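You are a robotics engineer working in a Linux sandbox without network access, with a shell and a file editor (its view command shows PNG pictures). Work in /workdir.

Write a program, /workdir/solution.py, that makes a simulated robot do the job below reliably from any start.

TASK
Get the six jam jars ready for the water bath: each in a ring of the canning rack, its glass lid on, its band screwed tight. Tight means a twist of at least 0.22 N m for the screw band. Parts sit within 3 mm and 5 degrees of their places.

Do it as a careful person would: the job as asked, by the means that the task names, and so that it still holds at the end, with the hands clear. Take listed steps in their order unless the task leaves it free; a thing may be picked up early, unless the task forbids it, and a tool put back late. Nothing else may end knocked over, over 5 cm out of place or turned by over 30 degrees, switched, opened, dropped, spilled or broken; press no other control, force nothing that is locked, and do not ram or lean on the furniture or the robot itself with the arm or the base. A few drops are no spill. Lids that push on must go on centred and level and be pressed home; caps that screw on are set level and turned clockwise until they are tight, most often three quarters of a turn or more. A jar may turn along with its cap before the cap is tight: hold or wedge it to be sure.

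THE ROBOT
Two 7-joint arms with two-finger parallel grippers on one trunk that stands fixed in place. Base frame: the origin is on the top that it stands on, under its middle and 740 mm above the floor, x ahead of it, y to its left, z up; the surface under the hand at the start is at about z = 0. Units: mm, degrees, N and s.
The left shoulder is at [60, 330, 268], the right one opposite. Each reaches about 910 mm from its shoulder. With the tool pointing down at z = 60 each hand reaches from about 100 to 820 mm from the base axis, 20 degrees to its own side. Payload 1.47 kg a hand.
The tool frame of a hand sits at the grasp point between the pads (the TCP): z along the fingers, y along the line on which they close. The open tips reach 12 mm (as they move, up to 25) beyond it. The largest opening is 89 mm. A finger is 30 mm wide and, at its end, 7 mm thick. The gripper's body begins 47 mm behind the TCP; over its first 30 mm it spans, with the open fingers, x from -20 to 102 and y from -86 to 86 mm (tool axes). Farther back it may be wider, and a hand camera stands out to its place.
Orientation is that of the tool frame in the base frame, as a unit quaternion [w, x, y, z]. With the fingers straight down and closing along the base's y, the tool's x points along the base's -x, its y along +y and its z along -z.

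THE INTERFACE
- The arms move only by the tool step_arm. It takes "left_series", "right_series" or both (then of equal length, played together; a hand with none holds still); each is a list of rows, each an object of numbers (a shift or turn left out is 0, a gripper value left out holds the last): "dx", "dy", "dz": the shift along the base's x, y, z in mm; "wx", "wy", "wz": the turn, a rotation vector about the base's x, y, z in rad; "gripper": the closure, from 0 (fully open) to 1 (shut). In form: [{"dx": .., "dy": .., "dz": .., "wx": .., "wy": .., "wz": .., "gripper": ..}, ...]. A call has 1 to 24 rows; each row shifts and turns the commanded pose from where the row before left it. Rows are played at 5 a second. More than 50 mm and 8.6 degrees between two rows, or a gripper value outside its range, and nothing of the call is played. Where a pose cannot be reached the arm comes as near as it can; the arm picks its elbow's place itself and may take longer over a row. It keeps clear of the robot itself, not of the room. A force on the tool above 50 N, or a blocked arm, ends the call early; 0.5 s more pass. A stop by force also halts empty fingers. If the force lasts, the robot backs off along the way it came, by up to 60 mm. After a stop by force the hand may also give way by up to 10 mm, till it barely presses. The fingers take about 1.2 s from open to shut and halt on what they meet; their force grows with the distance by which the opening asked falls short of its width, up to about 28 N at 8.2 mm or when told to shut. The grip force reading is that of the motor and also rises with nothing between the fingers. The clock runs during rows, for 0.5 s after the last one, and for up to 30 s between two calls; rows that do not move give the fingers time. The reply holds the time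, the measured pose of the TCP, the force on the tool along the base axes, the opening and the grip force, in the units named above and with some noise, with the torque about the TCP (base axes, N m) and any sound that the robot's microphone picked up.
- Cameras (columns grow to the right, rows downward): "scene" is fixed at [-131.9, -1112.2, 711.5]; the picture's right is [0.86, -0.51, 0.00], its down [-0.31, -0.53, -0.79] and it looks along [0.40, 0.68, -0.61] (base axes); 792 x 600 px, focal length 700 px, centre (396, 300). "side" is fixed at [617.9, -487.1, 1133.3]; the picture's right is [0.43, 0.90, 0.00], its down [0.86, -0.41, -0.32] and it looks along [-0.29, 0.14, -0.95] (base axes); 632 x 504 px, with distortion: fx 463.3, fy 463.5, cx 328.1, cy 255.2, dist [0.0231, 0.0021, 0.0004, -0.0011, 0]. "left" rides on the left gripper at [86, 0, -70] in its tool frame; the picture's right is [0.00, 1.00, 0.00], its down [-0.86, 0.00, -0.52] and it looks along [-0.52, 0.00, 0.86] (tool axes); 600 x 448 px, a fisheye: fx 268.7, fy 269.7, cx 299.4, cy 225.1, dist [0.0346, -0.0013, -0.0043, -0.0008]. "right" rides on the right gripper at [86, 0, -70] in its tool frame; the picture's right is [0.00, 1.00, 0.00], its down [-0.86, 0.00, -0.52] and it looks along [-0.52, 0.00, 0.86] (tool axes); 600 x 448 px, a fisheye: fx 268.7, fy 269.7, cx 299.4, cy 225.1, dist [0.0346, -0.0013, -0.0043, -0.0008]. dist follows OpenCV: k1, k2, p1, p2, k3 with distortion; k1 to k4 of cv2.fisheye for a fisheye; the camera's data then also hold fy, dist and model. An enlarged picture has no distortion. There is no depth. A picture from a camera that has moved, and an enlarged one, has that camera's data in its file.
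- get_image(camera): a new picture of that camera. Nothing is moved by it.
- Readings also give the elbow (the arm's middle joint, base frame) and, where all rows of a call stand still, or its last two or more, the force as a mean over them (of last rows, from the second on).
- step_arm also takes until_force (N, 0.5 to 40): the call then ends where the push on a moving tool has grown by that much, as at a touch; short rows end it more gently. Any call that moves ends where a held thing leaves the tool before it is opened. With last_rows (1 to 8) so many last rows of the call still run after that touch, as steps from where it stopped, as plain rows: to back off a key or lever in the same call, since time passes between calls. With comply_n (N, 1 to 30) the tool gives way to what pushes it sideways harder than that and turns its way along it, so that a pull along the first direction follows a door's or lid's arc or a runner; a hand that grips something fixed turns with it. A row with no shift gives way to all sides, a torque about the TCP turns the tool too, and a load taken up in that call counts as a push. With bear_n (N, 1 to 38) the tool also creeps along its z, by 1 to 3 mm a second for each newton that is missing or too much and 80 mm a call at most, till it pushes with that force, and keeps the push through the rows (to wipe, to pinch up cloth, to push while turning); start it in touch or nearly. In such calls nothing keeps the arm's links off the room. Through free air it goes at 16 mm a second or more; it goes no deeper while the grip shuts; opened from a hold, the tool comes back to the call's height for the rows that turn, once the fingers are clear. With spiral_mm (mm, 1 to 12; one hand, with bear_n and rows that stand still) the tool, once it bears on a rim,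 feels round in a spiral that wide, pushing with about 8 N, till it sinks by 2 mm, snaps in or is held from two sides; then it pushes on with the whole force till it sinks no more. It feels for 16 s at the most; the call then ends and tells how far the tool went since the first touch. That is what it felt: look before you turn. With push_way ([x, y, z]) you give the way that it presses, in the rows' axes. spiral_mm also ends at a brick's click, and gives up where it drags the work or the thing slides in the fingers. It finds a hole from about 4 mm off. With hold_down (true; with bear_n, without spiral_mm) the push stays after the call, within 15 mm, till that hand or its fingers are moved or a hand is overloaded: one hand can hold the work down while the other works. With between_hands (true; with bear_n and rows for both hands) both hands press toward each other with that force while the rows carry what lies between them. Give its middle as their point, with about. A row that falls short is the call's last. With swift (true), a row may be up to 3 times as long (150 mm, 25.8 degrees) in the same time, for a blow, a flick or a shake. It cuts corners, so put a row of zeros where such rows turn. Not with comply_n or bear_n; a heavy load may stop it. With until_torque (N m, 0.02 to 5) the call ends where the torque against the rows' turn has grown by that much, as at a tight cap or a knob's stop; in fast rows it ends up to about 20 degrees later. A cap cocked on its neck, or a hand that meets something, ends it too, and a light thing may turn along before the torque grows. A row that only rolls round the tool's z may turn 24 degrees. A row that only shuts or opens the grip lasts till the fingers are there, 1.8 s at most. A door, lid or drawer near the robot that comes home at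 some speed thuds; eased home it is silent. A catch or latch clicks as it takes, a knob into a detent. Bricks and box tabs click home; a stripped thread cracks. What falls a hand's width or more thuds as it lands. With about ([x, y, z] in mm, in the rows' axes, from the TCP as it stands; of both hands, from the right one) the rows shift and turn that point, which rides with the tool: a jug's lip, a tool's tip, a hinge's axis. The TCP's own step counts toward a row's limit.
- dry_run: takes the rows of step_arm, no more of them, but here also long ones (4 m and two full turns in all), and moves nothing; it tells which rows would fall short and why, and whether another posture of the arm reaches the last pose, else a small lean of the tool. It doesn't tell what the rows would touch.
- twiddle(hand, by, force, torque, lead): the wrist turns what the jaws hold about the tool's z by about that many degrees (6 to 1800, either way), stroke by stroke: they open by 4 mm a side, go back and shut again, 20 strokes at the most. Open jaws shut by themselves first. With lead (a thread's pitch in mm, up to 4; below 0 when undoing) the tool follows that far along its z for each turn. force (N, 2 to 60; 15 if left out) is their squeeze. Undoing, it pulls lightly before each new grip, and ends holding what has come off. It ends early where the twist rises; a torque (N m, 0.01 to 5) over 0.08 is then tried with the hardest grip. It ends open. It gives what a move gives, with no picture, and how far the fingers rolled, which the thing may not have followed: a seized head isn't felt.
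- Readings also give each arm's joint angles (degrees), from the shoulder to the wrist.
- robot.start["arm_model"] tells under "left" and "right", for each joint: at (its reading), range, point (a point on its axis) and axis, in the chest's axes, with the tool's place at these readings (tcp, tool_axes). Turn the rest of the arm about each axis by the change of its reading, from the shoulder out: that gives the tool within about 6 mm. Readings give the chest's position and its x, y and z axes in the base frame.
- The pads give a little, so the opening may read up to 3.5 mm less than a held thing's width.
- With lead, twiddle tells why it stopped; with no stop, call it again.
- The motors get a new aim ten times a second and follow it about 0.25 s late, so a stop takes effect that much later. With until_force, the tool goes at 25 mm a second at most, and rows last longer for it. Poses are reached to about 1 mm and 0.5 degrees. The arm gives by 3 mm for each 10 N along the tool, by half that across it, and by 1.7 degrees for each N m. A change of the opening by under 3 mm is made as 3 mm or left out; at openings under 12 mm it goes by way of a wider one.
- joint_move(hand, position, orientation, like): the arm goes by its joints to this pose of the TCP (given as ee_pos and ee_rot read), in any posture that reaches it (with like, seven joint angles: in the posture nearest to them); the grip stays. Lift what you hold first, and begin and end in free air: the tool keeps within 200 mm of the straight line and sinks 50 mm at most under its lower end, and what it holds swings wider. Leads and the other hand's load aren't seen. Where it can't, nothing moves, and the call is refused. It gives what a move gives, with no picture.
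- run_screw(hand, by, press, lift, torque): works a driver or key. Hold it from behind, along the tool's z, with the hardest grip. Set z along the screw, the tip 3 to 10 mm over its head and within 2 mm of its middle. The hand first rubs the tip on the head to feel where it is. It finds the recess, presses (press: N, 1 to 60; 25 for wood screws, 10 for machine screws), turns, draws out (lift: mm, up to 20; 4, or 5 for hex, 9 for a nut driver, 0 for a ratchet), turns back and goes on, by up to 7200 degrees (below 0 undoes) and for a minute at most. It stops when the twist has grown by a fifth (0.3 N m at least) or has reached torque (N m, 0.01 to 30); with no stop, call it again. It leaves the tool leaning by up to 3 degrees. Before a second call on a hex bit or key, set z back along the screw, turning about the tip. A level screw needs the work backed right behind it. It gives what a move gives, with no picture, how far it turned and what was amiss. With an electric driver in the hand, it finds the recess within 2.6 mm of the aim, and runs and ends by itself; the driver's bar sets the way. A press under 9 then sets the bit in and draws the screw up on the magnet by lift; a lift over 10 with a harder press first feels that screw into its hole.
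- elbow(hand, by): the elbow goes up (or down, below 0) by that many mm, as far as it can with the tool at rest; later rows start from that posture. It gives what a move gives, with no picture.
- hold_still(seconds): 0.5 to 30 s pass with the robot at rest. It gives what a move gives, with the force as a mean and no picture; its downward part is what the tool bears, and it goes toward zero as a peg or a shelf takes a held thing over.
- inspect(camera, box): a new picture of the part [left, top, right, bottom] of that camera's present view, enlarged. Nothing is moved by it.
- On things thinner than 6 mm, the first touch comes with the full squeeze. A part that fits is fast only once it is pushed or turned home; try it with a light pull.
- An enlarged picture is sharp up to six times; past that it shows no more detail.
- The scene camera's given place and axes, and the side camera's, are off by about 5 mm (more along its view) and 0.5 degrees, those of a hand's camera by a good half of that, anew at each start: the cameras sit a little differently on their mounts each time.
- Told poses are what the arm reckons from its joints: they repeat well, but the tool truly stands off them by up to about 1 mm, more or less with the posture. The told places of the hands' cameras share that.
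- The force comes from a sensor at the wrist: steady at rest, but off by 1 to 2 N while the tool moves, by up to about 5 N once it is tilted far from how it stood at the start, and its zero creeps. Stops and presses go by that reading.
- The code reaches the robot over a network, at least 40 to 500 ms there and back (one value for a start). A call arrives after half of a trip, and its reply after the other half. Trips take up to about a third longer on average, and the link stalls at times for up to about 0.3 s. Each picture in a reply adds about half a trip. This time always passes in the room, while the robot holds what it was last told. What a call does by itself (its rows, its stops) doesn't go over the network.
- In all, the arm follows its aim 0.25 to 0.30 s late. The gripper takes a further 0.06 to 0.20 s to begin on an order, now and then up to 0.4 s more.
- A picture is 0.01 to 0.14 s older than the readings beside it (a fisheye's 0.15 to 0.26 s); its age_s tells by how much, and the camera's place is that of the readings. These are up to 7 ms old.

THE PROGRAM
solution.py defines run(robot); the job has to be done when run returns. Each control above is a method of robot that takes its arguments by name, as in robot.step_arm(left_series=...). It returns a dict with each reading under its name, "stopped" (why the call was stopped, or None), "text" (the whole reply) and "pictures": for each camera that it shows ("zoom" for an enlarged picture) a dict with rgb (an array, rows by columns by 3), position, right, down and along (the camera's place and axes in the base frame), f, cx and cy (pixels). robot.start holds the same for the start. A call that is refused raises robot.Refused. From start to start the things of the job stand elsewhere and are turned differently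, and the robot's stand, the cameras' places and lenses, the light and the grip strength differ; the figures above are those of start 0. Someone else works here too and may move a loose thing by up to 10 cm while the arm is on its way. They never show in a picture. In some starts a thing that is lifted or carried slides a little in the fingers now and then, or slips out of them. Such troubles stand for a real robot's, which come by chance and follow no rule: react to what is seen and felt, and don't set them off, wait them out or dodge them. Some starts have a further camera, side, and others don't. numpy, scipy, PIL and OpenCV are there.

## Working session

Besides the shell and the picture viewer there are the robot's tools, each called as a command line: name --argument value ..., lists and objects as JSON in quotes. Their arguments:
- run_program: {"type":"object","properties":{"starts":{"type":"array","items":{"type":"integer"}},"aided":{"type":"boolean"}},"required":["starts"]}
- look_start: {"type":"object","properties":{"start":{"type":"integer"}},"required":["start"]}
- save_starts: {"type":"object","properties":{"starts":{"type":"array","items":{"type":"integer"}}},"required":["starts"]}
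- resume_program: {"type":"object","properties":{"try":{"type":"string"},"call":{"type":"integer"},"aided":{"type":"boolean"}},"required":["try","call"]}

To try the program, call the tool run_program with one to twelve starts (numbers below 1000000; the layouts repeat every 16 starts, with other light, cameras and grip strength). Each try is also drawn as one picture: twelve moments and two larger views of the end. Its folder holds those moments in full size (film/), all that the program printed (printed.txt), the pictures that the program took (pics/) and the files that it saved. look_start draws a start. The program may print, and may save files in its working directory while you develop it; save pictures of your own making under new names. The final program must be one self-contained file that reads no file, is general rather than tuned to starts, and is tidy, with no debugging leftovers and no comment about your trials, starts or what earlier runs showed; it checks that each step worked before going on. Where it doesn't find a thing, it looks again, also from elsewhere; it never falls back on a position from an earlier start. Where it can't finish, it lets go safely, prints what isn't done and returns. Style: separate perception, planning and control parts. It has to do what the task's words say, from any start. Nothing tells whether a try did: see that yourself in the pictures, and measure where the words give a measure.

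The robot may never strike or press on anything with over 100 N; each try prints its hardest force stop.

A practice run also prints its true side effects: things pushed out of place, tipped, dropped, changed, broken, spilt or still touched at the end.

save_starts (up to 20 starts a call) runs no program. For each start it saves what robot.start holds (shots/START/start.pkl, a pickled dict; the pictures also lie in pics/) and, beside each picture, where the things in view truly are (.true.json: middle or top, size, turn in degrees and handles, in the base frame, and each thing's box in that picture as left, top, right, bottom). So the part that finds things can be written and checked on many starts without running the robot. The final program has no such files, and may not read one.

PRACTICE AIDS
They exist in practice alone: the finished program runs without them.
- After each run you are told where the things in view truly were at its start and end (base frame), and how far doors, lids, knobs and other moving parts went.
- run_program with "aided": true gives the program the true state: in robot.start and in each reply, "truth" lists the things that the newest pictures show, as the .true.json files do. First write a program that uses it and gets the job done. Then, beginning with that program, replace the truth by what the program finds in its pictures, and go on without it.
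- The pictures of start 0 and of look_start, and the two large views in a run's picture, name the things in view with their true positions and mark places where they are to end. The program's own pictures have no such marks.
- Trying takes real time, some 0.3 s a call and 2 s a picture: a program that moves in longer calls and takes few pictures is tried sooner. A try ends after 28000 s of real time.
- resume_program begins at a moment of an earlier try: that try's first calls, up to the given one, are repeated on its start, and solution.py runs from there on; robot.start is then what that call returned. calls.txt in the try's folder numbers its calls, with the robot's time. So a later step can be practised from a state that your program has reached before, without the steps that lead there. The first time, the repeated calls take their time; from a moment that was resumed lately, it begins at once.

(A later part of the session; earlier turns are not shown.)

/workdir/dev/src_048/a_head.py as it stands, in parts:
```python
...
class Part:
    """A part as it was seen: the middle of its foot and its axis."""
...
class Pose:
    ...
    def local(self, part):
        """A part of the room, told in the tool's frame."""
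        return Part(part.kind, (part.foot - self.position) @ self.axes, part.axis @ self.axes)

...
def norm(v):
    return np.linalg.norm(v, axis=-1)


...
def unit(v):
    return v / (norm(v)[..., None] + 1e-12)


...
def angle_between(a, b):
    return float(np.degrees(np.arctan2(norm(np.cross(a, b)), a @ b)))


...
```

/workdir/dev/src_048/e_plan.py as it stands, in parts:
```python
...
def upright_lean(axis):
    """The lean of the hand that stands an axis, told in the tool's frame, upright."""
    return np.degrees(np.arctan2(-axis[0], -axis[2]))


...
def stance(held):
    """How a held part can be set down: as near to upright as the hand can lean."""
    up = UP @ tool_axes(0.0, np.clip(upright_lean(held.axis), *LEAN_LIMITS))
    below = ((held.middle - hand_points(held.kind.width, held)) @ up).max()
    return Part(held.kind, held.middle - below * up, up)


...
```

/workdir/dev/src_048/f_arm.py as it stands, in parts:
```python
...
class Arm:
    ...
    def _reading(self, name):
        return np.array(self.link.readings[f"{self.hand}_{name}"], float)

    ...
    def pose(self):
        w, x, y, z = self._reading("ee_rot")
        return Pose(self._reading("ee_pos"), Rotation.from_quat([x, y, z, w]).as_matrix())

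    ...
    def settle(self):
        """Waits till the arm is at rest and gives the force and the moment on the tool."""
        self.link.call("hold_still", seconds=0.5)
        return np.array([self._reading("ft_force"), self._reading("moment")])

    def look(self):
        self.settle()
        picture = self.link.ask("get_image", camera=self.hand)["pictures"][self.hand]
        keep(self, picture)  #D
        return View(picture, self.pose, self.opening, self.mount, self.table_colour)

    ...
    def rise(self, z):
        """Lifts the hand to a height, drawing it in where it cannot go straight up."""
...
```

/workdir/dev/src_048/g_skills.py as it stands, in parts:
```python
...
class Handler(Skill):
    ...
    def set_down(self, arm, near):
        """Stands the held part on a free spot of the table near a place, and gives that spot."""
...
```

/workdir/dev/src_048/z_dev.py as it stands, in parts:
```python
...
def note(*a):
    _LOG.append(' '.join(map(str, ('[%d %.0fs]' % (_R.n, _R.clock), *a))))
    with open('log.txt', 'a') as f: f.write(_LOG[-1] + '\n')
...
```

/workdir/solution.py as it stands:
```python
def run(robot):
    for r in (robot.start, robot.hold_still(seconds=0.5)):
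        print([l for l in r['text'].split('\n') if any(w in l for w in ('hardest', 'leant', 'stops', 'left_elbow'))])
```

View /workdir/dev/m42.png

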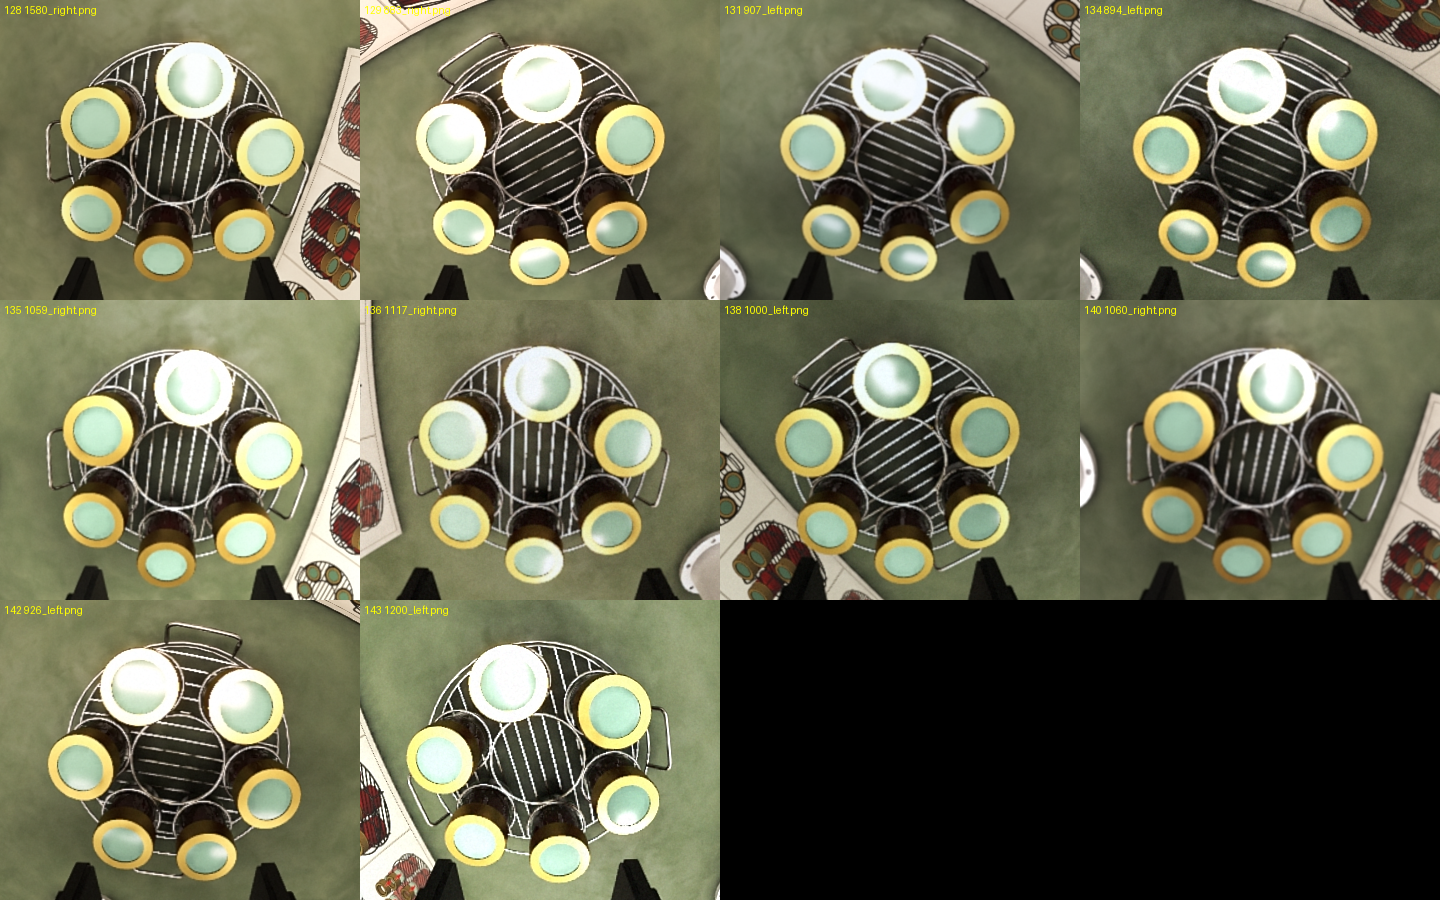

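```bash
cd /workdir; cat > dev/x11.py <<'E'
def experiment(job):
    arm = job.arms[0]; arm.station = None; job.arms[1].station = 'parked'; blocked = arm._reading('elbow')[2] < 300
    job.bench.loose = [p for p in job.bench.loose if norm(p.xy - [262, 182]) > 30]
    if blocked:
        arm.rise(LOOK_Z)
    else:
        arm.look()
        c = np.array(min((t['centre'] for t in _R.truth if 'jar' in t['name']), key=lambda c: norm(np.array(c) - arm.pose.position)))
        a = unit(np.cross(UP, arm.pose.axes[:, 1]))
        arm.held = min((arm.pose.local(Part(JAR, c - 40 * s * a, s * a)) for s in (1, -1)), key=lambda h: angle_between(h.axis, stance(h).axis))
        note('held', arm.held.foot, upright_lean(arm.held.axis), arm._reading('elbow'))
        job.handler.set_down(arm, c[:2])
    arm.settle()
    _print(*[l[:150] for l in _LOG], [l for l in arm.link.readings['text'].split('\n') if any(w in l for w in ('hardest', 'leant', 'stops', 'left_elbow'))], sep='\n')
    job.plan.stages = [DONE] * 6
E
ls runs/046_start143 | grep ck; ck=$(ls runs/046_start143 | grep '^ck' | sed 's/ck//;s/.pkl//' | sort -n | head -1); python3 dev/build.py runs/046_start143/ck$ck.pkl dev/x11.py
```

```text
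ck137.pkl
ck77.pkl
ck88.pkl
2180 lines
```

resume_program --try "042_start143" --call 124 --aided true

```text
start 143: the program ran to its end; ended at 300 s after 10 calls; force stops 0; side effects: jr jar1 is still touched; jr jar2 is still touched; picture: runs/049_start143/film.png
truly, at the start (base frame, mm): canning rack middle [368.0, 9.0, 35.0], turned -91.0 degrees; red jam jar middle [384.0, 195.0, 40.0], turned -162.0 degrees; glass lid middle [452.0, 428.0, 7.0], turned -137.0 degrees; red jam jar middle [332.0, 361.0, 40.0], turned 55.0 degrees; glass lid middle [108.0, 210.0, 7.0], turned -33.0 degrees; red jam jar middle [253.0, 188.0, 40.0], turned 167.0 degrees; glass lid middle [125.0, -36.0, 7.0], turned -141.0 degrees; red jam jar middle [490.0, 178.0, 40.0], turned -13.0 degrees; glass lid middle [60.0, -118.0, 7.0], turned 80.0 degrees; red jam jar middle [518.0, 286.0, 40.0], turned -29.0 degrees; glass lid middle [262.0, -215.0, 7.0], turned 80.0 degrees; red jam jar middle [587.0, 432.0, 40.0], turned -27.0 degrees; glass lid middle [147.0, -270.0, 7.0], turned 164.0 degrees; screw band middle [348.0, -174.0, 11.0], turned -91.0 degrees; screw band middle [365.0, -283.0, 11.0], turned -55.0 degrees; screw band middle [186.0, -403.0, 11.0], turned 102.0 degrees
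truly, at the end (base frame, mm): canning rack middle [368.0, 9.0, 35.0], turned -91.0 degrees; red jam jar middle [384.0, 195.0, 40.0], turned -162.0 degrees; glass lid middle [452.0, 428.0, 7.0], turned -137.0 degrees; red jam jar middle [332.0, 360.0, 40.0], turned 55.0 degrees; glass lid middle [108.0, 210.0, 7.0], turned -33.0 degrees; red jam jar middle [199.0, -100.0, 100.0], turned -104.0 degrees; glass lid middle [125.0, -36.0, 7.0], turned -141.0 degrees; red jam jar middle [490.0, 178.0, 40.0], turned -13.0 degrees; glass lid middle [60.0, -118.0, 7.0], turned 80.0 degrees; red jam jar middle [518.0, 286.0, 40.0], turned -29.0 degrees; glass lid middle [262.0, -215.0, 7.0], turned 80.0 degrees; red jam jar middle [587.0, 432.0, 40.0], turned -27.0 degrees; glass lid middle [147.0, -270.0, 7.0], turned 164.0 degrees; screw band middle [348.0, -174.0, 11.0], turned -91.0 degrees; screw band middle [365.0, -283.0, 11.0], turned -55.0 degrees; screw band middle [186.0, -403.0, 11.0], turned 102.0 degrees
Traceback (most recent call last):
  File "solution.py", line 1478, in sweep
    self.move(*way[first:first + 3])
    ~~~~~~~~~^^^^^^^^^^^^^^^^^^^^^^^
  File "solution.py", line 1425, in move
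    raise Setback(f"the {self.hand} arm was stopped: {stopped}")
<run_path>.Setback: the left arm was stopped: stopped in row 3 (left hand): the arm was blocked (forearm on something outside); the commanded pose is now the measured one
[87 300s] end [0, 0, 0, 0, 0, 0] real 25
```

resume_program --try "042_start143" --call 126 --aided true

```text
start 143: the program ran to its end; ended at 298 s after 8 calls; force stops 0; side effects: jr jar1 is still touched; jr jar2 is still touched; picture: runs/050_start143/film.png
truly, at the start (base frame, mm): canning rack middle [368.0, 9.0, 35.0], turned -91.0 degrees; red jam jar middle [384.0, 195.0, 40.0], turned -162.0 degrees; glass lid middle [452.0, 428.0, 7.0], turned -137.0 degrees; red jam jar middle [332.0, 361.0, 40.0], turned 55.0 degrees; glass lid middle [108.0, 210.0, 7.0], turned -33.0 degrees; red jam jar middle [253.0, 188.0, 40.0], turned 167.0 degrees; glass lid middle [125.0, -36.0, 7.0], turned -141.0 degrees; red jam jar middle [490.0, 178.0, 40.0], turned -13.0 degrees; glass lid middle [60.0, -118.0, 7.0], turned 80.0 degrees; red jam jar middle [518.0, 286.0, 40.0], turned -29.0 degrees; glass lid middle [262.0, -215.0, 7.0], turned 80.0 degrees; red jam jar middle [587.0, 432.0, 40.0], turned -27.0 degrees; glass lid middle [147.0, -270.0, 7.0], turned 164.0 degrees; screw band middle [348.0, -174.0, 11.0], turned -91.0 degrees; screw band middle [365.0, -283.0, 11.0], turned -55.0 degrees; screw band middle [186.0, -403.0, 11.0], turned 102.0 degrees
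truly, at the end (base frame, mm): canning rack middle [368.0, 9.0, 35.0], turned -91.0 degrees; red jam jar middle [384.0, 195.0, 40.0], turned -162.0 degrees; glass lid middle [452.0, 428.0, 7.0], turned -137.0 degrees; red jam jar middle [332.0, 358.0, 42.0], turned 55.0 degrees; glass lid middle [108.0, 210.0, 7.0], turned -33.0 degrees; red jam jar middle [204.0, -97.0, 106.0], turned -102.0 degrees; glass lid middle [125.0, -36.0, 7.0], turned -141.0 degrees; red jam jar middle [490.0, 178.0, 40.0], turned -13.0 degrees; glass lid middle [60.0, -118.0, 7.0], turned 80.0 degrees; red jam jar middle [518.0, 286.0, 40.0], turned -29.0 degrees; glass lid middle [262.0, -215.0, 7.0], turned 80.0 degrees; red jam jar middle [587.0, 432.0, 40.0], turned -27.0 degrees; glass lid middle [147.0, -270.0, 7.0], turned 164.0 degrees; screw band middle [348.0, -174.0, 11.0], turned -91.0 degrees; screw band middle [365.0, -283.0, 11.0], turned -55.0 degrees; screw band middle [186.0, -403.0, 11.0], turned 102.0 degrees
Traceback (most recent call last):
  File "solution.py", line 1502, in rise
    self.move(*next(filter(self.can_follow, ways), ways[-1]))
    ~~~~~~~~~^^^^^^^^^^^^^^^^^^^^^^^^^^^^^^^^^^^^^^^^^^^^^^^^
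  File "solution.py", line 1425, in move
    raise Setback(f"the {self.hand} arm was stopped: {stopped}")
<run_path>.Setback: the left arm was stopped: stopped in row 2 (left hand): the arm was blocked (forearm on something outside); the commanded pose is now the measured one
[85 298s] end [0, 0, 0, 0, 0, 0] real 10
```

```bash
cd /workdir && cp dev/final_042.py solution.py && cmp dev/final_042.py solution.py && echo SAME && python3 -m py_compile solution.py && wc -l solution.py && grep -nE "open\(|pickle|truth|imwrite|\.save\(|^import|^from" solution.py | head -30
```

```text
SAME
2055 solution.py
10:import copy
11:import itertools
12:from collections import defaultdict
13:from contextlib import suppress
14:from dataclasses import dataclass, field, replace
15:from functools import cached_property, lru_cache
17:import cv2
18:import numpy as np
19:from scipy import ndimage
20:from scipy.optimize import linear_sum_assignment
21:from scipy.spatial.transform import Rotation
```

```bash
cd /workdir && sed -n 1,10p solution.py && grep -niE "trial|debug|earlier run|start [0-9]+|TODO|XXX" solution.py | head; grep -n "def run" solution.py; rm -rf __pycache__; ls
```

```text
"""Get six jam jars ready for the water bath.

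The jars go into the rings of the rack, then the lids go on, then the bands are
run down their threads. A jar spins in its ring long before its band is tight,
so at last one hand lifts each jar by its band, the other holds the glass, and
the band is twisted tight before the jar goes back into its ring.

Units: mm, degrees, N and N m, in the robot's base frame.
"""
import copy
1860:    def run_down(arm, pose):
2050:def run(robot):
dev
pics
runs
shots
solution.py
start0
```

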